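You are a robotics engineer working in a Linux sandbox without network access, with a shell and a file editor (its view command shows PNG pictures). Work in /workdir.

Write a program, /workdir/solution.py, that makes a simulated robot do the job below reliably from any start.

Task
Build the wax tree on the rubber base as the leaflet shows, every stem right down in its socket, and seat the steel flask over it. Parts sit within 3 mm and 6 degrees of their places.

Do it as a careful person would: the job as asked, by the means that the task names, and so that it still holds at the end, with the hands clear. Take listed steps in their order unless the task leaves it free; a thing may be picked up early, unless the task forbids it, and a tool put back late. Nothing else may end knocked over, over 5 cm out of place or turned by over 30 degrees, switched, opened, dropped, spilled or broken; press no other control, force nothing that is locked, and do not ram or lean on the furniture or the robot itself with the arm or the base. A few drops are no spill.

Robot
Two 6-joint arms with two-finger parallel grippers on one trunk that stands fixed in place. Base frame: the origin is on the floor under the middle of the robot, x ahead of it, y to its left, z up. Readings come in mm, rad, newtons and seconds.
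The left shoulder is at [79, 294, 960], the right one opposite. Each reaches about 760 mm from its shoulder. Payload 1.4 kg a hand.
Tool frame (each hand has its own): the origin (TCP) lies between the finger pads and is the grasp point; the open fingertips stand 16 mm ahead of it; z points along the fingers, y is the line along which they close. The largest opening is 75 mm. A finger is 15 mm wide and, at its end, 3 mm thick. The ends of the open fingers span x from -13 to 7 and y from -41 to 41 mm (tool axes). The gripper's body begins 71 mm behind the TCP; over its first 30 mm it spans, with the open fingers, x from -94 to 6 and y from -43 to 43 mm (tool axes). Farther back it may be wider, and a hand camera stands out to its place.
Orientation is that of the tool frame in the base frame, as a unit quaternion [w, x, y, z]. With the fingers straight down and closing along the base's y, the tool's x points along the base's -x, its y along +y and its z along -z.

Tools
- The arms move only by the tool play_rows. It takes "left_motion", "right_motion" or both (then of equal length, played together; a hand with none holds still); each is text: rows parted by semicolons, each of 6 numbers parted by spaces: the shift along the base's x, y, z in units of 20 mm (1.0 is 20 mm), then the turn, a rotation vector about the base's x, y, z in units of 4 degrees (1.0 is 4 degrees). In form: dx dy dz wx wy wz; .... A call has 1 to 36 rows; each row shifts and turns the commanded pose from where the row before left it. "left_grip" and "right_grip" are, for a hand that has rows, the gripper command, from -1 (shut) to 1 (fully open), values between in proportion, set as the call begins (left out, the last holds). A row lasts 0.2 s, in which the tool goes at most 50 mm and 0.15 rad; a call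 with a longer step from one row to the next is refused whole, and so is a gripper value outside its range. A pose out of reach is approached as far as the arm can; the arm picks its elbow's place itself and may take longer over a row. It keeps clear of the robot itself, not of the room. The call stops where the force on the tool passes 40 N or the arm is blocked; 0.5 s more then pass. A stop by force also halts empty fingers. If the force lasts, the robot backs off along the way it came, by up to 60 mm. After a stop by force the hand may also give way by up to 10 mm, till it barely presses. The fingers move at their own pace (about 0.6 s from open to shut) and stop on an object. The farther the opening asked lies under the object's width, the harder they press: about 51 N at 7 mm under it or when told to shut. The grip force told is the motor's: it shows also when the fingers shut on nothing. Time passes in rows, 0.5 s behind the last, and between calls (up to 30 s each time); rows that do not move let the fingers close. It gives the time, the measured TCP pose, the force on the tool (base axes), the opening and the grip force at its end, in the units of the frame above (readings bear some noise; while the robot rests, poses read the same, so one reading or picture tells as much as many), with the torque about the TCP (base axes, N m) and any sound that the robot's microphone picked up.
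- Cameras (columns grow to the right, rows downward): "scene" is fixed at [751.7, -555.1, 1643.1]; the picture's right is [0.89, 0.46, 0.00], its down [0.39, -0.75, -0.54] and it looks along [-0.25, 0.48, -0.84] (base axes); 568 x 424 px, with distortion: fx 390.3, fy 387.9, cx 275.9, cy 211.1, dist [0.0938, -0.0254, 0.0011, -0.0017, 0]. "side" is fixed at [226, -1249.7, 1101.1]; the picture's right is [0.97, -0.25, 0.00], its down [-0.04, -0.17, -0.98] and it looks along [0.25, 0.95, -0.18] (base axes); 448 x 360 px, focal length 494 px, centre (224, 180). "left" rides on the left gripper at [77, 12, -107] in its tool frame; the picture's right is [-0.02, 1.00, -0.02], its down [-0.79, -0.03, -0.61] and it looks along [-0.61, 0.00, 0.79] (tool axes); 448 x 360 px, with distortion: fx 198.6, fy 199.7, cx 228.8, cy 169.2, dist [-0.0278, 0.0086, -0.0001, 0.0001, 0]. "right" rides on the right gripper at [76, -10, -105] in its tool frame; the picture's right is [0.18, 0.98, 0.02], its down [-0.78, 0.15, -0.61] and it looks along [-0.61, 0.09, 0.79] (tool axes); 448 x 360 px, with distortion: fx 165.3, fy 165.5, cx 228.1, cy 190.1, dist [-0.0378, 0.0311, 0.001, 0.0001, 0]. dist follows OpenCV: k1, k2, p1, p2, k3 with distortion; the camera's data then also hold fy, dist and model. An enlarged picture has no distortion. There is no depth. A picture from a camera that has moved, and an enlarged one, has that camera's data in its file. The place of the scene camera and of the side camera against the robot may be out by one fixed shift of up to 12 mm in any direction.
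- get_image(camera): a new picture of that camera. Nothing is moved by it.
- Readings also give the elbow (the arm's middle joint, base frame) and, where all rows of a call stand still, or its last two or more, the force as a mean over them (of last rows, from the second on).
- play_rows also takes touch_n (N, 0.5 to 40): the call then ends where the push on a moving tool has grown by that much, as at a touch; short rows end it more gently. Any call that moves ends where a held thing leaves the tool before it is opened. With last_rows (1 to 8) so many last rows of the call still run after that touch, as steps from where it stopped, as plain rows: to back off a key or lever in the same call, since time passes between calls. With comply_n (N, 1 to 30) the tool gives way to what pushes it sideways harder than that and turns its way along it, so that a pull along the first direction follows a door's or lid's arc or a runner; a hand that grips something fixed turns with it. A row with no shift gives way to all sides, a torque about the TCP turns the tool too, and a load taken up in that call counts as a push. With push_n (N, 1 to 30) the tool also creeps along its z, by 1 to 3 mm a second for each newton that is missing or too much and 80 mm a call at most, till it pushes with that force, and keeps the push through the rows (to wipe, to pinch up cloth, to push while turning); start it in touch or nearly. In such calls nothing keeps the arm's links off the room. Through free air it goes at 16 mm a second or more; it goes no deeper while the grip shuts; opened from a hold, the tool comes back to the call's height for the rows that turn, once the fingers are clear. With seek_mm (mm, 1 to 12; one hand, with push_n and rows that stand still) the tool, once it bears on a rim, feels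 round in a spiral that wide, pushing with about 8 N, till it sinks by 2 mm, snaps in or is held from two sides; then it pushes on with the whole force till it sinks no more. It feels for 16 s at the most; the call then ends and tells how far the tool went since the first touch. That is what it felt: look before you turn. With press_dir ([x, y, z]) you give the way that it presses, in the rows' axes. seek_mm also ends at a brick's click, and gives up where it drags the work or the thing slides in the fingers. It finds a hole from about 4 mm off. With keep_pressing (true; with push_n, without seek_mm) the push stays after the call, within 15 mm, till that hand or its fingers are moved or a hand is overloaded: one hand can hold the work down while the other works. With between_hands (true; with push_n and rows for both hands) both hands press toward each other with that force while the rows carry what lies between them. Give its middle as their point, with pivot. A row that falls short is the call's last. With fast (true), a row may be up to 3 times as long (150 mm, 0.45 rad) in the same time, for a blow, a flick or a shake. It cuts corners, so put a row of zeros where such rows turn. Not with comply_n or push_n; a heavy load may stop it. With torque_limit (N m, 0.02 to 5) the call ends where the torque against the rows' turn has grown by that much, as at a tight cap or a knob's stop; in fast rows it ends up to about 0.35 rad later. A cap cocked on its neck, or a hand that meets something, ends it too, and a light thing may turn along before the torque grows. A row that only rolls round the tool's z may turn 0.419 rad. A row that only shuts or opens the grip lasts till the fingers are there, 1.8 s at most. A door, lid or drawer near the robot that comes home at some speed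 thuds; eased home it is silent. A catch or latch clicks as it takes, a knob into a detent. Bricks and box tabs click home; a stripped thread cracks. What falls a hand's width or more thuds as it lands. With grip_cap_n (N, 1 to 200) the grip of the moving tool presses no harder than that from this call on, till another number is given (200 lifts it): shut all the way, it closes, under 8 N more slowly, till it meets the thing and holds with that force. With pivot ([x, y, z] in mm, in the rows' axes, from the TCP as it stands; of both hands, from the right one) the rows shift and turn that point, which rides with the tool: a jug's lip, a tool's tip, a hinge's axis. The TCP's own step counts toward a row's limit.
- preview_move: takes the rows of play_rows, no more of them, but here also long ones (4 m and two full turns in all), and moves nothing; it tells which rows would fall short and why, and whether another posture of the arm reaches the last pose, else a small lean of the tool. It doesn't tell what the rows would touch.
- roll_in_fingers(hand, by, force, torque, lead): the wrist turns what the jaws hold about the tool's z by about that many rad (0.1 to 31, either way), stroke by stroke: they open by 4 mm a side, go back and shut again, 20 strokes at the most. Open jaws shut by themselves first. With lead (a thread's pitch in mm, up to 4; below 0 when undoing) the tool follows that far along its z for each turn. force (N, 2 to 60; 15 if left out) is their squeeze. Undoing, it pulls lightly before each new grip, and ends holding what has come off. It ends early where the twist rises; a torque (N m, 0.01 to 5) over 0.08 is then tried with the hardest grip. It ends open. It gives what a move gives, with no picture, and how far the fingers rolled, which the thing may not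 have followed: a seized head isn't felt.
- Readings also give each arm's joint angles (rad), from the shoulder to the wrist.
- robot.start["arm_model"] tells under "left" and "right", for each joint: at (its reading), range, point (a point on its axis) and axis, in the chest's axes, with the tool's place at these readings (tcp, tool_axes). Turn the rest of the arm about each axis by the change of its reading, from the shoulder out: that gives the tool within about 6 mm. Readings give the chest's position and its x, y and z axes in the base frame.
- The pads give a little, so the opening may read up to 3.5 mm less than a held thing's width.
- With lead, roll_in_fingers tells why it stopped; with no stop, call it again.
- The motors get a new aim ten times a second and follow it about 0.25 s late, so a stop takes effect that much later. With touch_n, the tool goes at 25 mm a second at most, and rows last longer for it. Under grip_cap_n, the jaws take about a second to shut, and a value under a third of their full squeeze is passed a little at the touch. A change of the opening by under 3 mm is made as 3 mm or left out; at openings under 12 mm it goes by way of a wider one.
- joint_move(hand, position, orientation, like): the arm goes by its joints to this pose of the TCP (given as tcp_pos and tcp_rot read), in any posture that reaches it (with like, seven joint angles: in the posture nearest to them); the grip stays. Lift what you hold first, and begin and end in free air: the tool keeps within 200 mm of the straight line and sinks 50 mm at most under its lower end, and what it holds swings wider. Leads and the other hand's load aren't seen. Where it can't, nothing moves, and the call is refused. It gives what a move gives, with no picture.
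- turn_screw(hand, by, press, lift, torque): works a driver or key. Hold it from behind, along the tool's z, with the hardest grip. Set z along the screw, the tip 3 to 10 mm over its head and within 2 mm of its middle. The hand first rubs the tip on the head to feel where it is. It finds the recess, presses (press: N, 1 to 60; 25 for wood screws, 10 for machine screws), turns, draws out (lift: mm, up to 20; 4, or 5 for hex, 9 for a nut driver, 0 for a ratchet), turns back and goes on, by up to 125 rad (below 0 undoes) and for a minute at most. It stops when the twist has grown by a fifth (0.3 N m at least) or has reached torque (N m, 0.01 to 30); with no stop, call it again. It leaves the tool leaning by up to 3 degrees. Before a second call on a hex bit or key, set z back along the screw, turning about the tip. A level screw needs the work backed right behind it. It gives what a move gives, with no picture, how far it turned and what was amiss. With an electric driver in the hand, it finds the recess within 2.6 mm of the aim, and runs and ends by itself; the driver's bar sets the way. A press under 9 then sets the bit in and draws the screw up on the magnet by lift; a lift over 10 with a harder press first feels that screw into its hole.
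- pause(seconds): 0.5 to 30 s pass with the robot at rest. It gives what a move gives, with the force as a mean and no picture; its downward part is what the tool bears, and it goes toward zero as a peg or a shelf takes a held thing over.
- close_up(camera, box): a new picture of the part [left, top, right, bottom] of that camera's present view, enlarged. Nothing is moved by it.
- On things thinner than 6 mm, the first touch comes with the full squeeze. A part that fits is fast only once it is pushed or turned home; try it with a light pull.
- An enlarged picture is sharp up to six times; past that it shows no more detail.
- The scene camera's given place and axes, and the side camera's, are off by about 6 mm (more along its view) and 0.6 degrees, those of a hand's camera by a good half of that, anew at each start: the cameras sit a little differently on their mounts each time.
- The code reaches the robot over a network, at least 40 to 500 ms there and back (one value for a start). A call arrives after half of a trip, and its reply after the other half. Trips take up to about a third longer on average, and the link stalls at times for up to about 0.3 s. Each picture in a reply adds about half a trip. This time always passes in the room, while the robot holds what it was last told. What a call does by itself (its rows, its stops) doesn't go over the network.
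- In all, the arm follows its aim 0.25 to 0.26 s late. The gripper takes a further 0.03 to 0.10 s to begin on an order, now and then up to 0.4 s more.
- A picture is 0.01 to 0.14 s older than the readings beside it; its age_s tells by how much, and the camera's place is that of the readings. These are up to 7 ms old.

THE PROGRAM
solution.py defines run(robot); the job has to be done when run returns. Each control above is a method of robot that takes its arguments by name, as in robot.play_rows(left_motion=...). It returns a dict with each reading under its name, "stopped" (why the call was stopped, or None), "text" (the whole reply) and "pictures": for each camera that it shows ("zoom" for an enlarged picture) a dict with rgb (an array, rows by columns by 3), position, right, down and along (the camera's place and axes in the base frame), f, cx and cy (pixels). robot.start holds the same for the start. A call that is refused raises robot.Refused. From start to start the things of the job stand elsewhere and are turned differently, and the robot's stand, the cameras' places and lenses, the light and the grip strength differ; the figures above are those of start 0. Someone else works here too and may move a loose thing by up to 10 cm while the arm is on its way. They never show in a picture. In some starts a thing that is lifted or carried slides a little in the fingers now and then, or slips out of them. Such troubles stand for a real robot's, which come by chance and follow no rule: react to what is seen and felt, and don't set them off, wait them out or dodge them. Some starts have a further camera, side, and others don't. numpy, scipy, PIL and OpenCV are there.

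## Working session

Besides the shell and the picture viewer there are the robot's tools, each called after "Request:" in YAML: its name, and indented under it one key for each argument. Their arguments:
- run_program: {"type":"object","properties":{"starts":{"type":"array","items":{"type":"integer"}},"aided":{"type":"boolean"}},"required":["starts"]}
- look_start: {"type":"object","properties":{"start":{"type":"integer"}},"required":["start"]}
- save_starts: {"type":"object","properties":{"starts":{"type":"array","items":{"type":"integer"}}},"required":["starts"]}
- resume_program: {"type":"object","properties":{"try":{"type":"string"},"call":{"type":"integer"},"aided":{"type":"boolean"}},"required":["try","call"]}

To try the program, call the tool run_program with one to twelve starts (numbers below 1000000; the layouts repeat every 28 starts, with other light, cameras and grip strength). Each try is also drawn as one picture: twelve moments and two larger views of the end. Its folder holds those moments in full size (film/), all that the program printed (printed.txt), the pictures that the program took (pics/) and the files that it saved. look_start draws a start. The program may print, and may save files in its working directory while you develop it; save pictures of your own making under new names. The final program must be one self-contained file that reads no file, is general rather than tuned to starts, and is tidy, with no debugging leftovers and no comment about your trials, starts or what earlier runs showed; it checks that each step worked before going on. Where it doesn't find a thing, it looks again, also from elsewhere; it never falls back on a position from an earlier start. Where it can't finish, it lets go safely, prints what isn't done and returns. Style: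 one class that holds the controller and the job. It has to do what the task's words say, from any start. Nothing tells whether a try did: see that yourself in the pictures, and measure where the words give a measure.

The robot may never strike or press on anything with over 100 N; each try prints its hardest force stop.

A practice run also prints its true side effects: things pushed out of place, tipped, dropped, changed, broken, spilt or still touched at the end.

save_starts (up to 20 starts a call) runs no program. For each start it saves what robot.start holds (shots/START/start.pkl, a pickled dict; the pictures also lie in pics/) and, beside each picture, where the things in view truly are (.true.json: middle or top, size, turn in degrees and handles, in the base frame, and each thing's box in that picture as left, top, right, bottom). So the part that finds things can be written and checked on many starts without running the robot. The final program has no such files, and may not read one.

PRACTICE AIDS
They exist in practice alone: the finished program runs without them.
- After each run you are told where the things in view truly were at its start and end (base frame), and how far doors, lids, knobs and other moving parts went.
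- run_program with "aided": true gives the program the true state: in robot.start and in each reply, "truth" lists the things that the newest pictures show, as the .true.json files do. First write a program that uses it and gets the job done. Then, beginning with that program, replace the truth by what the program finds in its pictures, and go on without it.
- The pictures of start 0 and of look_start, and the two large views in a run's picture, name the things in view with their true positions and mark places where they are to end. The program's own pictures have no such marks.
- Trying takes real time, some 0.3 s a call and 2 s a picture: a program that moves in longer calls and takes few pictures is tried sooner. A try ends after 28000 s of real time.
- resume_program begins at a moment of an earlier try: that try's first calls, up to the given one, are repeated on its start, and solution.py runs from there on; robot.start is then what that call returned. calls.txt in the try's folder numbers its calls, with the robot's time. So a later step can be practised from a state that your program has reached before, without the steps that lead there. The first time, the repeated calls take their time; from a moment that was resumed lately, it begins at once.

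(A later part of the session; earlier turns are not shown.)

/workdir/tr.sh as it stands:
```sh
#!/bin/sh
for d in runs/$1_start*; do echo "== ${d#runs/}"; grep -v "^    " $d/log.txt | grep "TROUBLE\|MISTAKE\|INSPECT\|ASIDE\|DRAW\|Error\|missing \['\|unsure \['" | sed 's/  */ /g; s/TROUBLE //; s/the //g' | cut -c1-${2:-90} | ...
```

Request:
run_program:
  starts: [64,70,71,72,75,76,77,78,79,82,83,84]

```text
start 64: the program ran to its end; ended at 2510 s after 1231 calls; force stops 0; side effects: none; picture: runs/042_start64/film.png
truly, at the start (base frame, mm): rubber sprue base middle [391.0, -162.0, 761.0], turned -24.0 degrees; square wax sprue middle [432.0, -362.0, 818.0], turned 134.0 degrees; wax sprue hub middle [487.0, -442.0, 767.0], turned -97.0 degrees; signet ring pattern middle [339.0, -18.0, 753.0], turned 113.0 degrees; signet ring pattern middle [462.0, 227.0, 753.0], turned -98.0 degrees; signet ring pattern middle [305.0, 143.0, 753.0], turned 40.0 degrees; signet ring pattern middle [603.0, 168.0, 753.0], turned -82.0 degrees; wax sprue hub middle [277.0, -277.0, 767.0], turned -90.0 degrees; wide band pattern middle [505.0, 115.0, 775.0], turned -140.0 degrees; wide band pattern middle [543.0, -22.0, 775.0], turned 26.0 degrees; wide band pattern middle [496.0, 28.0, 775.0], turned 130.0 degrees; wide band pattern middle [552.0, 66.0, 775.0], turned 10.0 degrees; wax sprue hub middle [535.0, -138.0, 767.0], turned 45.0 degrees; solitaire pattern middle [557.0, 110.0, 775.0], turned -66.0 degrees; solitaire pattern middle [491.0, -16.0, 775.0], turned 74.0 degrees; solitaire pattern middle [548.0, 22.0, 775.0], turned 96.0 degrees
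truly, at the end (base frame, mm): rubber sprue base middle [356.0, 66.0, 761.0], turned -39.0 degrees; square wax sprue middle [356.0, 66.0, 816.0], turned -40.0 degrees; wax sprue hub middle [356.0, 66.0, 857.0], turned 50.0 degrees; signet ring pattern middle [374.0, 52.0, 794.0], turned -39.0 degrees; signet ring pattern middle [341.0, 49.0, 794.0], turned 51.0 degrees; signet ring pattern middle [370.0, 84.0, 794.0], turned -129.0 degrees; signet ring pattern middle [338.0, 81.0, 794.0], turned -39.0 degrees; wax sprue hub middle [356.0, 66.0, 823.0], turned -39.0 degrees; wide band pattern middle [339.0, 80.0, 826.0], turned 141.0 degrees; wide band pattern middle [342.0, 49.0, 826.0], turned 51.0 degrees; wide band pattern middle [370.0, 83.0, 826.0], turned -129.0 degrees; wide band pattern middle [373.0, 52.0, 826.0], turned -39.0 degrees; wax sprue hub middle [356.0, 66.0, 789.0], turned 51.0 degrees; solitaire pattern middle [341.0, 49.0, 861.0], turned -130.0 degrees; solitaire pattern middle [372.0, 52.0, 861.0], turned -40.0 degrees; solitaire pattern middle [370.0, 83.0, 861.0], turned -130.0 degrees
The tree is built and the flask is seated.
seated 17 calls 1231 time 3590 wait 2858

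start 70: the program ran to its end; ended at 1925 s after 1156 calls; force stops 0; side effects: none; picture: runs/042_start70/film.png
truly, at the start (base frame, mm): rubber sprue base middle [418.0, 10.0, 749.0], turned -54.0 degrees; square wax sprue middle [561.0, -162.0, 806.0], turned 125.0 degrees; wax sprue hub middle [261.0, -162.0, 755.0], turned -144.0 degrees; signet ring pattern middle [259.0, 140.0, 741.0], turned 47.0 degrees; signet ring pattern middle [584.0, 129.0, 741.0], turned 165.0 degrees; signet ring pattern middle [255.0, 71.0, 741.0], turned 24.0 degrees; signet ring pattern middle [564.0, 345.0, 741.0], turned 70.0 degrees; wax sprue hub middle [507.0, -110.0, 755.0], turned 178.0 degrees; wide band pattern middle [502.0, 252.0, 762.0], turned -84.0 degrees; wide band pattern middle [503.0, 208.0, 762.0], turned 168.0 degrees; wide band pattern middle [503.0, 164.0, 762.0], turned -157.0 degrees; wide band pattern middle [451.0, 163.0, 762.0], turned -31.0 degrees; wax sprue hub middle [437.0, -154.0, 755.0], turned -101.0 degrees; solitaire pattern middle [501.0, 296.0, 763.0], turned 36.0 degrees; solitaire pattern middle [449.0, 295.0, 763.0], turned 76.0 degrees; solitaire pattern middle [450.0, 251.0, 763.0], turned -70.0 degrees
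truly, at the end (base frame, mm): rubber sprue base middle [348.0, -17.0, 749.0], turned -47.0 degrees; square wax sprue middle [348.0, -17.0, 804.0], turned -137.0 degrees; wax sprue hub middle [349.0, -17.0, 844.0], turned -47.0 degrees; signet ring pattern middle [333.0, 0.0, 781.0], turned 133.0 degrees; signet ring pattern middle [365.0, -2.0, 781.0], turned -137.0 degrees; signet ring pattern middle [332.0, -32.0, 781.0], turned -137.0 degrees; signet ring pattern middle [364.0, -34.0, 781.0], turned -47.0 degrees; wax sprue hub middle [349.0, -17.0, 811.0], turned -137.0 degrees; wide band pattern middle [363.0, -33.0, 814.0], turned -47.0 degrees; wide band pattern middle [334.0, -1.0, 814.0], turned 133.0 degrees; wide band pattern middle [333.0, -32.0, 814.0], turned 43.0 degrees; wide band pattern middle [365.0, -2.0, 814.0], turned 43.0 degrees; wax sprue hub middle [349.0, -17.0, 777.0], turned -137.0 degrees; solitaire pattern middle [365.0, -2.0, 849.0], turned 43.0 degrees; solitaire pattern middle [334.0, -1.0, 849.0], turned -47.0 degrees; solitaire pattern middle [332.0, -32.0, 849.0], turned -137.0 degrees
The tree is built and the flask is seated.
seated 17 calls 1156 time 2803 wait 2170

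start 71: the program ran to its end; ended at 1927 s after 1102 calls; force stops 0; side effects: none; picture: runs/042_start71/film.png
truly, at the start (base frame, mm): rubber sprue base middle [514.0, -202.0, 754.0], turned -107.0 degrees; square wax sprue middle [372.0, -321.0, 812.0], turned -75.0 degrees; wax sprue hub middle [247.0, -97.0, 760.0], turned -18.0 degrees; signet ring pattern middle [243.0, -9.0, 747.0], turned 153.0 degrees; signet ring pattern middle [405.0, -135.0, 747.0], turned 95.0 degrees; signet ring pattern middle [579.0, 158.0, 747.0], turned 172.0 degrees; signet ring pattern middle [336.0, 100.0, 747.0], turned 161.0 degrees; wax sprue hub middle [333.0, -152.0, 760.0], turned -49.0 degrees; wide band pattern middle [478.0, 128.0, 768.0], turned -6.0 degrees; wide band pattern middle [511.0, -10.0, 768.0], turned -127.0 degrees; wide band pattern middle [523.0, 77.0, 768.0], turned 130.0 degrees; wide band pattern middle [459.0, -3.0, 768.0], turned 62.0 degrees; wax sprue hub middle [450.0, -311.0, 760.0], turned -48.0 degrees; solitaire pattern middle [530.0, 121.0, 769.0], turned -168.0 degrees; solitaire pattern middle [466.0, 41.0, 769.0], turned -15.0 degrees; solitaire pattern middle [517.0, 34.0, 769.0], turned 97.0 degrees
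truly, at the end (base frame, mm): rubber sprue base middle [323.0, -59.0, 754.0], turned -135.0 degrees; square wax sprue middle [323.0, -59.0, 810.0], turned -45.0 degrees; wax sprue hub middle [323.0, -59.0, 850.0], turned -45.0 degrees; signet ring pattern middle [339.0, -43.0, 787.0], turned -135.0 degrees; signet ring pattern middle [339.0, -75.0, 787.0], turned -45.0 degrees; signet ring pattern middle [307.0, -43.0, 787.0], turned -45.0 degrees; signet ring pattern middle [307.0, -75.0, 787.0], turned 45.0 degrees; wax sprue hub middle [323.0, -59.0, 782.0], turned 45.0 degrees; wide band pattern middle [339.0, -44.0, 820.0], turned 45.0 degrees; wide band pattern middle [308.0, -43.0, 820.0], turned -45.0 degrees; wide band pattern middle [308.0, -74.0, 820.0], turned 45.0 degrees; wide band pattern middle [339.0, -74.0, 820.0], turned -45.0 degrees; wax sprue hub middle [323.0, -59.0, 816.0], turned 45.0 degrees; solitaire pattern middle [307.0, -75.0, 854.0], turned 45.0 degrees; solitaire pattern middle [307.0, -43.0, 854.0], turned 135.0 degrees; solitaire pattern middle [339.0, -43.0, 854.0], turned -135.0 degrees
The tree is built and the flask is seated.
seated 17 calls 1102 time 2788 wait 2177

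start 72: the program ran to its end; ended at 2116 s after 1133 calls; force stops 0; side effects: none; picture: runs/042_start72/film.png
truly, at the start (base frame, mm): rubber sprue base middle [471.0, 42.0, 757.0], turned 23.0 degrees; square wax sprue middle [570.0, -167.0, 814.0], turned 103.0 degrees; wax sprue hub middle [554.0, -69.0, 763.0], turned -113.0 degrees; signet ring pattern middle [664.0, 279.0, 749.0], turned -61.0 degrees; signet ring pattern middle [418.0, 377.0, 749.0], turned 91.0 degrees; signet ring pattern middle [355.0, 271.0, 749.0], turned -42.0 degrees; signet ring pattern middle [381.0, 169.0, 749.0], turned -75.0 degrees; wax sprue hub middle [312.0, 59.0, 763.0], turned 99.0 degrees; wide band pattern middle [593.0, 262.0, 770.0], turned -81.0 degrees; wide band pattern middle [528.0, 241.0, 770.0], turned -165.0 degrees; wide band pattern middle [543.0, 140.0, 770.0], turned -98.0 degrees; wide band pattern middle [560.0, 181.0, 770.0], turned -55.0 degrees; wax sprue hub middle [466.0, -133.0, 763.0], turned 107.0 degrees; solitaire pattern middle [495.0, 159.0, 771.0], turned -137.0 degrees; solitaire pattern middle [512.0, 200.0, 771.0], turned -175.0 degrees; solitaire pattern middle [545.0, 282.0, 771.0], turned -38.0 degrees
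truly, at the end (base frame, mm): rubber sprue base middle [389.0, -1.0, 757.0], turned 43.0 degrees; square wax sprue middle [389.0, -1.0, 812.0], turned 133.0 degrees; wax sprue hub middle [389.0, -1.0, 785.0], turned -137.0 degrees; signet ring pattern middle [406.0, 14.0, 790.0], turned -137.0 degrees; signet ring pattern middle [372.0, -17.0, 790.0], turned 43.0 degrees; signet ring pattern middle [374.0, 15.0, 790.0], turned -47.0 degrees; signet ring pattern middle [404.0, -18.0, 790.0], turned -47.0 degrees; wax sprue hub middle [389.0, -1.0, 853.0], turned 134.0 degrees; wide band pattern middle [374.0, 15.0, 822.0], turned 132.0 degrees; wide band pattern middle [405.0, 13.0, 822.0], turned -138.0 degrees; wide band pattern middle [373.0, -16.0, 822.0], turned -138.0 degrees; wide band pattern middle [404.0, -17.0, 822.0], turned -48.0 degrees; wax sprue hub middle [389.0, -1.0, 819.0], turned 132.0 degrees; solitaire pattern middle [374.0, 15.0, 857.0], turned 134.0 degrees; solitaire pattern middle [373.0, -16.0, 857.0], turned 44.0 degrees; solitaire pattern middle [405.0, -17.0, 857.0], turned -46.0 degrees
The tree is built and the flask is seated.
seated 17 calls 1133 time 3044 wait 2377

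start 75: the program ran to its end; ended at 1913 s after 1031 calls; force stops 0; side effects: none; picture: runs/042_start75/film.png
truly, at the start (base frame, mm): rubber sprue base middle [416.0, 64.0, 756.0], turned 19.0 degrees; square wax sprue middle [615.0, -126.0, 813.0], turned -158.0 degrees; wax sprue hub middle [382.0, -66.0, 762.0], turned -7.0 degrees; signet ring pattern middle [654.0, 126.0, 748.0], turned 58.0 degrees; signet ring pattern middle [573.0, 134.0, 748.0], turned 146.0 degrees; signet ring pattern middle [599.0, 289.0, 748.0], turned 125.0 degrees; signet ring pattern middle [269.0, -75.0, 748.0], turned -100.0 degrees; wax sprue hub middle [371.0, -267.0, 762.0], turned 57.0 degrees; wide band pattern middle [454.0, 319.0, 770.0], turned -67.0 degrees; wide band pattern middle [473.0, 219.0, 770.0], turned 69.0 degrees; wide band pattern middle [424.0, 237.0, 770.0], turned 34.0 degrees; wide band pattern middle [487.0, 260.0, 770.0], turned -157.0 degrees; wax sprue hub middle [534.0, -177.0, 762.0], turned 92.0 degrees; solitaire pattern middle [503.0, 302.0, 770.0], turned 25.0 degrees; solitaire pattern middle [458.0, 178.0, 770.0], turned 142.0 degrees; solitaire pattern middle [409.0, 195.0, 770.0], turned 18.0 degrees
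truly, at the end (base frame, mm): rubber sprue base middle [410.0, 51.0, 756.0], turned -120.0 degrees; square wax sprue middle [410.0, 51.0, 811.0], turned -120.0 degrees; wax sprue hub middle [410.0, 51.0, 818.0], turned -30.0 degrees; signet ring pattern middle [390.0, 62.0, 789.0], turned 150.0 degrees; signet ring pattern middle [421.0, 71.0, 789.0], turned -120.0 degrees; signet ring pattern middle [399.0, 31.0, 789.0], turned 60.0 degrees; signet ring pattern middle [430.0, 39.0, 789.0], turned 150.0 degrees; wax sprue hub middle [410.0, 51.0, 852.0], turned 60.0 degrees; wide band pattern middle [429.0, 40.0, 821.0], turned -30.0 degrees; wide band pattern middle [421.0, 70.0, 821.0], turned -120.0 degrees; wide band pattern middle [391.0, 62.0, 821.0], turned -30.0 degrees; wide band pattern middle [399.0, 32.0, 821.0], turned 60.0 degrees; wax sprue hub middle [410.0, 51.0, 784.0], turned 150.0 degrees; solitaire pattern middle [429.0, 40.0, 856.0], turned -30.0 degrees; solitaire pattern middle [399.0, 32.0, 856.0], turned 60.0 degrees; solitaire pattern middle [421.0, 70.0, 856.0], turned 60.0 degrees
The tree is built and the flask is seated.
seated 17 calls 1031 time 2774 wait 2126

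start 76: the program ran to its end; ended at 1975 s after 1123 calls; force stops 0; side effects: none; picture: runs/042_start76/film.png
truly, at the start (base frame, mm): rubber sprue base middle [406.0, 52.0, 750.0], turned 137.0 degrees; square wax sprue middle [597.0, -95.0, 807.0], turned -81.0 degrees; wax sprue hub middle [441.0, -133.0, 756.0], turned -78.0 degrees; signet ring pattern middle [248.0, 332.0, 743.0], turned -115.0 degrees; signet ring pattern middle [314.0, -67.0, 743.0], turned 92.0 degrees; signet ring pattern middle [586.0, 186.0, 743.0], turned -49.0 degrees; signet ring pattern middle [519.0, -123.0, 743.0], turned 104.0 degrees; wax sprue hub middle [461.0, -51.0, 756.0], turned -49.0 degrees; wide band pattern middle [380.0, 276.0, 764.0], turned -1.0 degrees; wide band pattern middle [431.0, 284.0, 764.0], turned 145.0 degrees; wide band pattern middle [425.0, 327.0, 764.0], turned 16.0 degrees; wide band pattern middle [393.0, 189.0, 764.0], turned 164.0 degrees; wax sprue hub middle [370.0, -170.0, 756.0], turned -174.0 degrees; solitaire pattern middle [386.0, 233.0, 764.0], turned 79.0 degrees; solitaire pattern middle [374.0, 320.0, 764.0], turned -92.0 degrees; solitaire pattern middle [438.0, 240.0, 764.0], turned -1.0 degrees
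truly, at the end (base frame, mm): rubber sprue base middle [406.0, 53.0, 750.0], turned 135.0 degrees; square wax sprue middle [406.0, 53.0, 805.0], turned -45.0 degrees; wax sprue hub middle [406.0, 53.0, 846.0], turned -45.0 degrees; signet ring pattern middle [390.0, 37.0, 783.0], turned 45.0 degrees; signet ring pattern middle [390.0, 69.0, 783.0], turned 135.0 degrees; signet ring pattern middle [422.0, 37.0, 783.0], turned 135.0 degrees; signet ring pattern middle [422.0, 69.0, 783.0], turned -135.0 degrees; wax sprue hub middle [406.0, 53.0, 812.0], turned -45.0 degrees; wide band pattern middle [391.0, 68.0, 816.0], turned -45.0 degrees; wide band pattern middle [422.0, 38.0, 816.0], turned 135.0 degrees; wide band pattern middle [422.0, 68.0, 816.0], turned 45.0 degrees; wide band pattern middle [391.0, 38.0, 816.0], turned 45.0 degrees; wax sprue hub middle [406.0, 53.0, 778.0], turned -135.0 degrees; solitaire pattern middle [390.0, 37.0, 850.0], turned 45.0 degrees; solitaire pattern middle [390.0, 68.0, 850.0], turned -42.0 degrees; solitaire pattern middle [422.0, 69.0, 850.0], turned 45.0 degrees
The tree is built and the flask is seated.
seated 17 calls 1123 time 2992 wait 2270

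start 77: the program ran to its end; ended at 1937 s after 1208 calls; force stops 0; side effects: none; picture: runs/042_start77/film.png
truly, at the start (base frame, mm): rubber sprue base middle [473.0, 59.0, 744.0], turned -34.0 degrees; square wax sprue middle [476.0, -87.0, 802.0], turned -115.0 degrees; wax sprue hub middle [478.0, 256.0, 750.0], turned 155.0 degrees; signet ring pattern middle [425.0, 201.0, 737.0], turned -84.0 degrees; signet ring pattern middle [515.0, 478.0, 737.0], turned 11.0 degrees; signet ring pattern middle [269.0, 104.0, 737.0], turned 148.0 degrees; signet ring pattern middle [479.0, 307.0, 737.0], turned 100.0 degrees; wax sprue hub middle [302.0, -194.0, 750.0], turned 109.0 degrees; wide band pattern middle [308.0, 361.0, 758.0], turned -177.0 degrees; wide band pattern middle [372.0, 337.0, 758.0], turned 104.0 degrees; wide band pattern middle [357.0, 379.0, 758.0], turned -85.0 degrees; wide band pattern middle [338.0, 278.0, 758.0], turned 155.0 degrees; wax sprue hub middle [351.0, -116.0, 750.0], turned -131.0 degrees; solitaire pattern middle [354.0, 237.0, 759.0], turned -9.0 degrees; solitaire pattern middle [323.0, 319.0, 759.0], turned -126.0 degrees; solitaire pattern middle [387.0, 296.0, 759.0], turned 6.0 degrees
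truly, at the end (base frame, mm): rubber sprue base middle [361.0, 41.0, 744.0], turned -46.0 degrees; square wax sprue middle [361.0, 41.0, 800.0], turned -47.0 degrees; wax sprue hub middle [361.0, 41.0, 840.0], turned 133.0 degrees; signet ring pattern middle [377.0, 24.0, 777.0], turned -47.0 degrees; signet ring pattern middle [344.0, 25.0, 777.0], turned 43.0 degrees; signet ring pattern middle [377.0, 57.0, 777.0], turned -137.0 degrees; signet ring pattern middle [345.0, 57.0, 777.0], turned 133.0 degrees; wax sprue hub middle [361.0, 41.0, 806.0], turned 133.0 degrees; wide band pattern middle [345.0, 26.0, 810.0], turned 43.0 degrees; wide band pattern middle [377.0, 56.0, 810.0], turned -137.0 degrees; wide band pattern middle [376.0, 25.0, 810.0], turned 133.0 degrees; wide band pattern middle [346.0, 57.0, 810.0], turned 133.0 degrees; wax sprue hub middle [361.0, 41.0, 772.0], turned -47.0 degrees; solitaire pattern middle [377.0, 57.0, 844.0], turned 43.0 degrees; solitaire pattern middle [346.0, 58.0, 844.0], turned 133.0 degrees; solitaire pattern middle [345.0, 26.0, 844.0], turned -137.0 degrees
The tree is built and the flask is seated.
seated 17 calls 1208 time 3014 wait 2303

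start 78: the program ran to its end; ended at 2064 s after 1187 calls; force stops 0; side effects: none; picture: runs/042_start78/film.png
truly, at the start (base frame, mm): rubber sprue base middle [537.0, 75.0, 745.0], turned -84.0 degrees; square wax sprue middle [596.0, -150.0, 802.0], turned 101.0 degrees; wax sprue hub middle [456.0, -279.0, 751.0], turned -75.0 degrees; signet ring pattern middle [397.0, -81.0, 737.0], turned 43.0 degrees; signet ring pattern middle [442.0, 28.0, 737.0], turned -52.0 degrees; signet ring pattern middle [358.0, 367.0, 737.0], turned -27.0 degrees; signet ring pattern middle [377.0, 81.0, 737.0], turned 10.0 degrees; wax sprue hub middle [489.0, -126.0, 751.0], turned 82.0 degrees; wide band pattern middle [499.0, 313.0, 758.0], turned 128.0 degrees; wide band pattern middle [506.0, 270.0, 758.0], turned 14.0 degrees; wide band pattern middle [573.0, 192.0, 758.0], turned -129.0 degrees; wide band pattern middle [522.0, 183.0, 758.0], turned 91.0 degrees; wax sprue hub middle [430.0, -164.0, 751.0], turned -41.0 degrees; solitaire pattern middle [550.0, 322.0, 759.0], turned 114.0 degrees; solitaire pattern middle [557.0, 279.0, 759.0], turned -44.0 degrees; solitaire pattern middle [565.0, 235.0, 759.0], turned -108.0 degrees
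truly, at the end (base frame, mm): rubber sprue base middle [350.0, 186.0, 745.0], turned 31.0 degrees; square wax sprue middle [350.0, 186.0, 800.0], turned 121.0 degrees; wax sprue hub middle [351.0, 186.0, 841.0], turned 32.0 degrees; signet ring pattern middle [339.0, 206.0, 778.0], turned 121.0 degrees; signet ring pattern middle [331.0, 174.0, 778.0], turned 31.0 degrees; signet ring pattern middle [362.0, 167.0, 778.0], turned -59.0 degrees; signet ring pattern middle [370.0, 198.0, 778.0], turned -149.0 degrees; wax sprue hub middle [350.0, 186.0, 773.0], turned 121.0 degrees; wide band pattern middle [332.0, 175.0, 810.0], turned 31.0 degrees; wide band pattern middle [362.0, 168.0, 810.0], turned -59.0 degrees; wide band pattern middle [369.0, 198.0, 810.0], turned -149.0 degrees; wide band pattern middle [339.0, 205.0, 810.0], turned -59.0 degrees; wax sprue hub middle [350.0, 186.0, 807.0], turned 31.0 degrees; solitaire pattern middle [332.0, 175.0, 845.0], turned 32.0 degrees; solitaire pattern middle [362.0, 168.0, 845.0], turned -58.0 degrees; solitaire pattern middle [369.0, 198.0, 845.0], turned -148.0 degrees
The tree is built and the flask is seated.
seated 17 calls 1187 time 3296 wait 2545

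start 79: the program ran to its end; ended at 3138 s after 1686 calls; force stops 0; side effects: none; picture: runs/042_start79/film.png
truly, at the start (base frame, mm): rubber sprue base middle [426.0, -1.0, 747.0], turned 150.0 degrees; square wax sprue middle [467.0, -95.0, 805.0], turned 3.0 degrees; wax sprue hub middle [433.0, -342.0, 753.0], turned -168.0 degrees; signet ring pattern middle [294.0, 45.0, 740.0], turned 13.0 degrees; signet ring pattern middle [600.0, 168.0, 740.0], turned 15.0 degrees; signet ring pattern middle [589.0, 101.0, 740.0], turned 75.0 degrees; signet ring pattern middle [407.0, 419.0, 740.0], turned 47.0 degrees; wax sprue hub middle [407.0, -198.0, 753.0], turned 60.0 degrees; wide band pattern middle [486.0, 343.0, 761.0], turned -112.0 degrees; wide band pattern middle [539.0, 212.0, 761.0], turned -31.0 degrees; wide band pattern middle [487.0, 255.0, 761.0], turned -129.0 degrees; wide band pattern middle [487.0, 211.0, 761.0], turned 38.0 degrees; wax sprue hub middle [559.0, -2.0, 753.0], turned -142.0 degrees; solitaire pattern middle [538.0, 344.0, 762.0], turned 41.0 degrees; solitaire pattern middle [538.0, 300.0, 762.0], turned -99.0 degrees; solitaire pattern middle [539.0, 256.0, 762.0], turned -110.0 degrees
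truly, at the end (base frame, mm): rubber sprue base middle [471.0, 100.0, 747.0], turned 144.0 degrees; square wax sprue middle [471.0, 100.0, 803.0], turned 53.0 degrees; wax sprue hub middle [471.0, 100.0, 843.0], turned -129.0 degrees; signet ring pattern middle [453.0, 114.0, 780.0], turned 143.0 degrees; signet ring pattern middle [458.0, 82.0, 780.0], turned 53.0 degrees; signet ring pattern middle [490.0, 87.0, 780.0], turned -37.0 degrees; signet ring pattern middle [485.0, 118.0, 780.0], turned 53.0 degrees; wax sprue hub middle [471.0, 100.0, 809.0], turned 53.0 degrees; wide band pattern middle [458.0, 83.0, 813.0], turned 53.0 degrees; wide band pattern middle [454.0, 113.0, 813.0], turned -37.0 degrees; wide band pattern middle [484.0, 118.0, 813.0], turned 53.0 degrees; wide band pattern middle [489.0, 87.0, 813.0], turned -37.0 degrees; wax sprue hub middle [471.0, 100.0, 775.0], turned -127.0 degrees; solitaire pattern middle [489.0, 87.0, 847.0], turned -39.0 degrees; solitaire pattern middle [485.0, 118.0, 847.0], turned -129.0 degrees; solitaire pattern middle [454.0, 114.0, 847.0], turned 141.0 degrees
The tree is built and the flask is seated.
seated 17 calls 1686 time 4491 wait 3641

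start 82: the program ran to its end; ended at 1851 s after 1062 calls; force stops 0; side effects: none; picture: runs/042_start82/film.png
truly, at the start (base frame, mm): rubber sprue base middle [442.0, -29.0, 752.0], turned 97.0 degrees; square wax sprue middle [462.0, -168.0, 810.0], turned 80.0 degrees; wax sprue hub middle [414.0, 75.0, 758.0], turned 180.0 degrees; signet ring pattern middle [582.0, 100.0, 745.0], turned -13.0 degrees; signet ring pattern middle [606.0, 196.0, 745.0], turned 46.0 degrees; signet ring pattern middle [361.0, 167.0, 745.0], turned 56.0 degrees; signet ring pattern middle [284.0, -154.0, 745.0], turned 114.0 degrees; wax sprue hub middle [279.0, -46.0, 758.0], turned 158.0 degrees; wide band pattern middle [449.0, 217.0, 766.0], turned -88.0 degrees; wide band pattern middle [499.0, 231.0, 766.0], turned -164.0 degrees; wide band pattern middle [437.0, 259.0, 766.0], turned -122.0 degrees; wide band pattern middle [461.0, 174.0, 766.0], turned 177.0 degrees; wax sprue hub middle [345.0, -206.0, 758.0], turned -157.0 degrees; solitaire pattern middle [474.0, 316.0, 766.0], turned 163.0 degrees; solitaire pattern middle [487.0, 273.0, 766.0], turned 83.0 degrees; solitaire pattern middle [425.0, 301.0, 766.0], turned 130.0 degrees
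truly, at the end (base frame, mm): rubber sprue base middle [355.0, 6.0, 752.0], turned 45.0 degrees; square wax sprue middle [355.0, 6.0, 808.0], turned 136.0 degrees; wax sprue hub middle [355.0, 6.0, 814.0], turned -134.0 degrees; signet ring pattern middle [339.0, 21.0, 785.0], turned -44.0 degrees; signet ring pattern middle [340.0, -11.0, 785.0], turned 46.0 degrees; signet ring pattern middle [371.0, 22.0, 785.0], turned -134.0 degrees; signet ring pattern middle [372.0, -10.0, 785.0], turned -44.0 degrees; wax sprue hub middle [356.0, 6.0, 848.0], turned 136.0 degrees; wide band pattern middle [340.0, 21.0, 818.0], turned -44.0 degrees; wide band pattern middle [371.0, -9.0, 818.0], turned 136.0 degrees; wide band pattern middle [340.0, -10.0, 818.0], turned 46.0 degrees; wide band pattern middle [370.0, 22.0, 818.0], turned -134.0 degrees; wax sprue hub middle [355.0, 6.0, 780.0], turned -134.0 degrees; solitaire pattern middle [371.0, 22.0, 852.0], turned -134.0 degrees; solitaire pattern middle [372.0, -10.0, 852.0], turned -44.0 degrees; solitaire pattern middle [340.0, 21.0, 852.0], turned 136.0 degrees
The tree is built and the flask is seated.
seated 17 calls 1062 time 2909 wait 2189

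start 83: the program ran to its end; ended at 1900 s after 1113 calls; force stops 0; side effects: none; picture: runs/042_start83/film.png
truly, at the start (base frame, mm): rubber sprue base middle [472.0, -73.0, 748.0], turned -81.0 degrees; square wax sprue middle [526.0, -273.0, 805.0], turned 75.0 degrees; wax sprue hub middle [366.0, -151.0, 754.0], turned -56.0 degrees; signet ring pattern middle [346.0, 201.0, 741.0], turned 47.0 degrees; signet ring pattern middle [622.0, 238.0, 741.0], turned -1.0 degrees; signet ring pattern middle [481.0, 247.0, 741.0], turned -156.0 degrees; signet ring pattern middle [351.0, -60.0, 741.0], turned -154.0 degrees; wax sprue hub middle [368.0, -361.0, 754.0], turned 39.0 degrees; wide band pattern middle [505.0, 178.0, 762.0], turned 134.0 degrees; wide band pattern middle [477.0, 79.0, 762.0], turned 152.0 degrees; wide band pattern middle [539.0, 50.0, 762.0], turned 124.0 degrees; wide band pattern middle [527.0, 93.0, 762.0], turned -43.0 degrees; wax sprue hub middle [473.0, -165.0, 754.0], turned 10.0 degrees; solitaire pattern middle [455.0, 164.0, 762.0], turned 76.0 degrees; solitaire pattern middle [516.0, 135.0, 762.0], turned -13.0 degrees; solitaire pattern middle [488.0, 37.0, 762.0], turned 21.0 degrees
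truly, at the end (base frame, mm): rubber sprue base middle [327.0, 33.0, 748.0], turned -49.0 degrees; square wax sprue middle [328.0, 33.0, 804.0], turned 130.0 degrees; wax sprue hub middle [328.0, 33.0, 844.0], turned -50.0 degrees; signet ring pattern middle [310.0, 18.0, 781.0], turned 41.0 degrees; signet ring pattern middle [344.0, 48.0, 781.0], turned -139.0 degrees; wax sprue hub middle [328.0, 33.0, 810.0], turned 41.0 degrees; wide band pattern middle [311.0, 19.0, 814.0], turned 41.0 degrees; wide band pattern middle [342.0, 16.0, 814.0], turned 131.0 degrees; wide band pattern middle [344.0, 47.0, 814.0], turned 41.0 degrees; wax sprue hub middle [327.0, 33.0, 776.0], turned 41.0 degrees; solitaire pattern middle [314.0, 50.0, 848.0], turned 130.0 degrees; solitaire pattern middle [311.0, 18.0, 848.0], turned -140.0 degrees; solitaire pattern middle [342.0, 16.0, 848.0], turned -50.0 degrees; solitaire pattern middle [345.0, 47.0, 848.0], turned -140.0 degrees; steel casting flask middle [326.0, 33.0, 818.0], turned 154.0 degrees; red plug middle [287.0, 405.0, 743.0], turned 90.0 degrees
The tree is built and the flask is seated.
seated 17 calls 1113 time 3123 wait 2319

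start 84: the program ran to its end; ended at 2164 s after 1234 calls; force stops 2, the hardest at 67 N; side effects: none; picture: runs/042_start84/film.png
truly, at the start (base frame, mm): rubber sprue base middle [458.0, 19.0, 743.0], turned -106.0 degrees; square wax sprue middle [542.0, -74.0, 801.0], turned 93.0 degrees; wax sprue hub middle [531.0, -158.0, 749.0], turned 113.0 degrees; signet ring pattern middle [249.0, 382.0, 736.0], turned 129.0 degrees; signet ring pattern middle [417.0, 430.0, 737.0], turned 3.0 degrees; signet ring pattern middle [333.0, 99.0, 736.0], turned 76.0 degrees; signet ring pattern middle [341.0, -24.0, 736.0], turned -8.0 degrees; wax sprue hub middle [341.0, -138.0, 749.0], turned -5.0 degrees; wide band pattern middle [297.0, 285.0, 757.0], turned -68.0 degrees; wide band pattern middle [309.0, 243.0, 757.0], turned 44.0 degrees; wide band pattern middle [321.0, 201.0, 757.0], turned 176.0 degrees; wide band pattern middle [333.0, 158.0, 757.0], turned -156.0 degrees; wax sprue hub middle [457.0, -334.0, 749.0], turned 121.0 degrees; solitaire pattern middle [347.0, 299.0, 757.0], turned 48.0 degrees; solitaire pattern middle [359.0, 257.0, 757.0], turned 117.0 degrees; solitaire pattern middle [371.0, 215.0, 757.0], turned -77.0 degrees
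truly, at the end (base frame, mm): rubber sprue base middle [407.0, 31.0, 743.0], turned -136.0 degrees; square wax sprue middle [407.0, 31.0, 799.0], turned 134.0 degrees; wax sprue hub middle [407.0, 31.0, 771.0], turned 134.0 degrees; signet ring pattern middle [391.0, 47.0, 776.0], turned -46.0 degrees; signet ring pattern middle [423.0, 15.0, 776.0], turned 134.0 degrees; signet ring pattern middle [391.0, 15.0, 776.0], turned -136.0 degrees; signet ring pattern middle [423.0, 47.0, 776.0], turned -136.0 degrees; wax sprue hub middle [407.0, 31.0, 839.0], turned 45.0 degrees; wide band pattern middle [392.0, 16.0, 809.0], turned -136.0 degrees; wide band pattern middle [423.0, 47.0, 809.0], turned 44.0 degrees; wide band pattern middle [392.0, 47.0, 809.0], turned 134.0 degrees; wide band pattern middle [422.0, 15.0, 809.0], turned 134.0 degrees; wax sprue hub middle [407.0, 31.0, 805.0], turned 134.0 degrees; solitaire pattern middle [391.0, 47.0, 843.0], turned -45.0 degrees; solitaire pattern middle [392.0, 16.0, 843.0], turned 45.0 degrees; solitaire pattern middle [423.0, 47.0, 843.0], turned 45.0 degrees
The tree is built and the flask is seated.
seated 17 calls 1234 time 2989 wait 2334
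```

```bash
cd /workdir && ./tr.sh 042 && cat dev/fin.py | head -30
```

```text
== 042_start64
missing [] unsure ['flask', 'hub'];[250] sprue sits badly;[498] signet ring sits badly;INSPECT flask;[1169] no hand could take flask;
== 042_start70
ASIDE wide band 1.0684011014356174;[797] a wide band was missing;
== 042_start71
missing [] unsure ['flask', 'signet ring'];INSPECT signet ring;[478] no hand could take signet ring;[1047] flask is not where it was;
== 042_start72
[302] left arm was stopped: stopped in row 8 (left hand): held thing left tool; commanded ;
== 042_start75
missing [] unsure ['flask', 'hub', 'signet ring'];[120] base is not where it was;[358] signet ring is not where it was;INSPECT signet ring;[473] no hand could take signet ring;INSPECT flask;[970] no hand could take flask;
== 042_start76
[573] right arm does not reach that far;
== 042_start77
missing [] unsure ['flask', 'sprue'];[280] right hand did not get hold of signet ring;[791] wide band is not where it was;[805] wide band is not where it was;[819] wide band is not where it was;[838] wide band is not where it was;[855] wide band is not where it was;[875] wide band is not where it was;
== 042_start78
[569] right arm does not reach that far;
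== 042_start79
missing [] unsure ['wide band'];[113] base is not where it was;[338] sprue does not go in;[546] sprue does not go in;[684] sprue does not go in;
== 042_start82

== 042_start83
[132] right arm was stopped: stopped in row 10 (right hand): held thing left tool; command;[541] signet ring sits badly;
== 042_start84
missing [] unsure ['flask'];INSPECT signet ring;[495] no hand could take signet ring;DRAW signet ring [236. 386. 735.] left 0.0 [ -0.9 -0.3 -0.3 3.5 -11.7 7.7] pitch 37 [ 21. ;[515] signet ring did not follow fingers;INSPECT signet ring;[525] no hand could take signet ring;DRAW signet ring [238. 384. 736.] left 0.0 [ -1. -0.2 -0.1 3.5 -11.7 7.7] pitch 36 [-29. 8;[546] signet ring did not follow fingers;INSPECT signet ring;[557] no hand could take signet ring;DRAW signet ring [238. 381. 736.] left 0.0 [ -1. -0.2 -0.1 3.5 -11.7 7.7] pitch 36 [-29. 8;[584] signet ring did not follow fingers;INSPECT signet ring;[596] no hand could take signet ring;DRAW signet ring [236. 378. 737.] left 0.0 [ -0.7 -0.4 -0.5 3.5 -11.7 7.7] pitch 39 [-29. ;[616] signet ring did not follow fingers;[631] left arm was stopped: stopped in row 1 (left hand): force on tool passed its limit a;[652] left arm was stopped: stopped in row 1 (left hand): force on tool passed its limit a;
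import sys,re,glob,numpy as np
np.set_printoptions(precision=1,suppress=True,linewidth=200)
R={}
for d in sorted(sum([glob.glob(f'/workdir/runs/{a}*') for a in sys.argv[1].split(',')],[])):
    L=[l for l in open(d+'/log.txt') if not l.startswith('    ')]; cur=None
    for l in L+['  ck']:
        if l.startswith('INSERT'): cur=l.split()[1]; F=[]
        elif l.startswith('TROUBLE'): cur=None
        elif l.startswith('  fit') and cur: F.append([float(x) for x in re.findall(r'-?\d+\.?\d*',l)])
        elif l.startswith('  ck') and cur:
            if len(F)>1: R.setdefault(cur,[]).append((re.split('start|_s',d)[-1].replace('tart',''),len(F),F[-2],F[-1]))
            cur=None
for k,v in R.items():
    print(k,len(v),'fits/insert',np.mean([x[1] for x in v]).round(1))
    print('   '+' '.join(f"{s}@{b[0]:.0f}:{a[3]:.1f}>{b[3]:.1f}/{np.hypot(*b[4:6]):.1f}/{b[6]:.1f}" for s,n,a,b in sorted(v,key=lambda x:x[3][3])))
```

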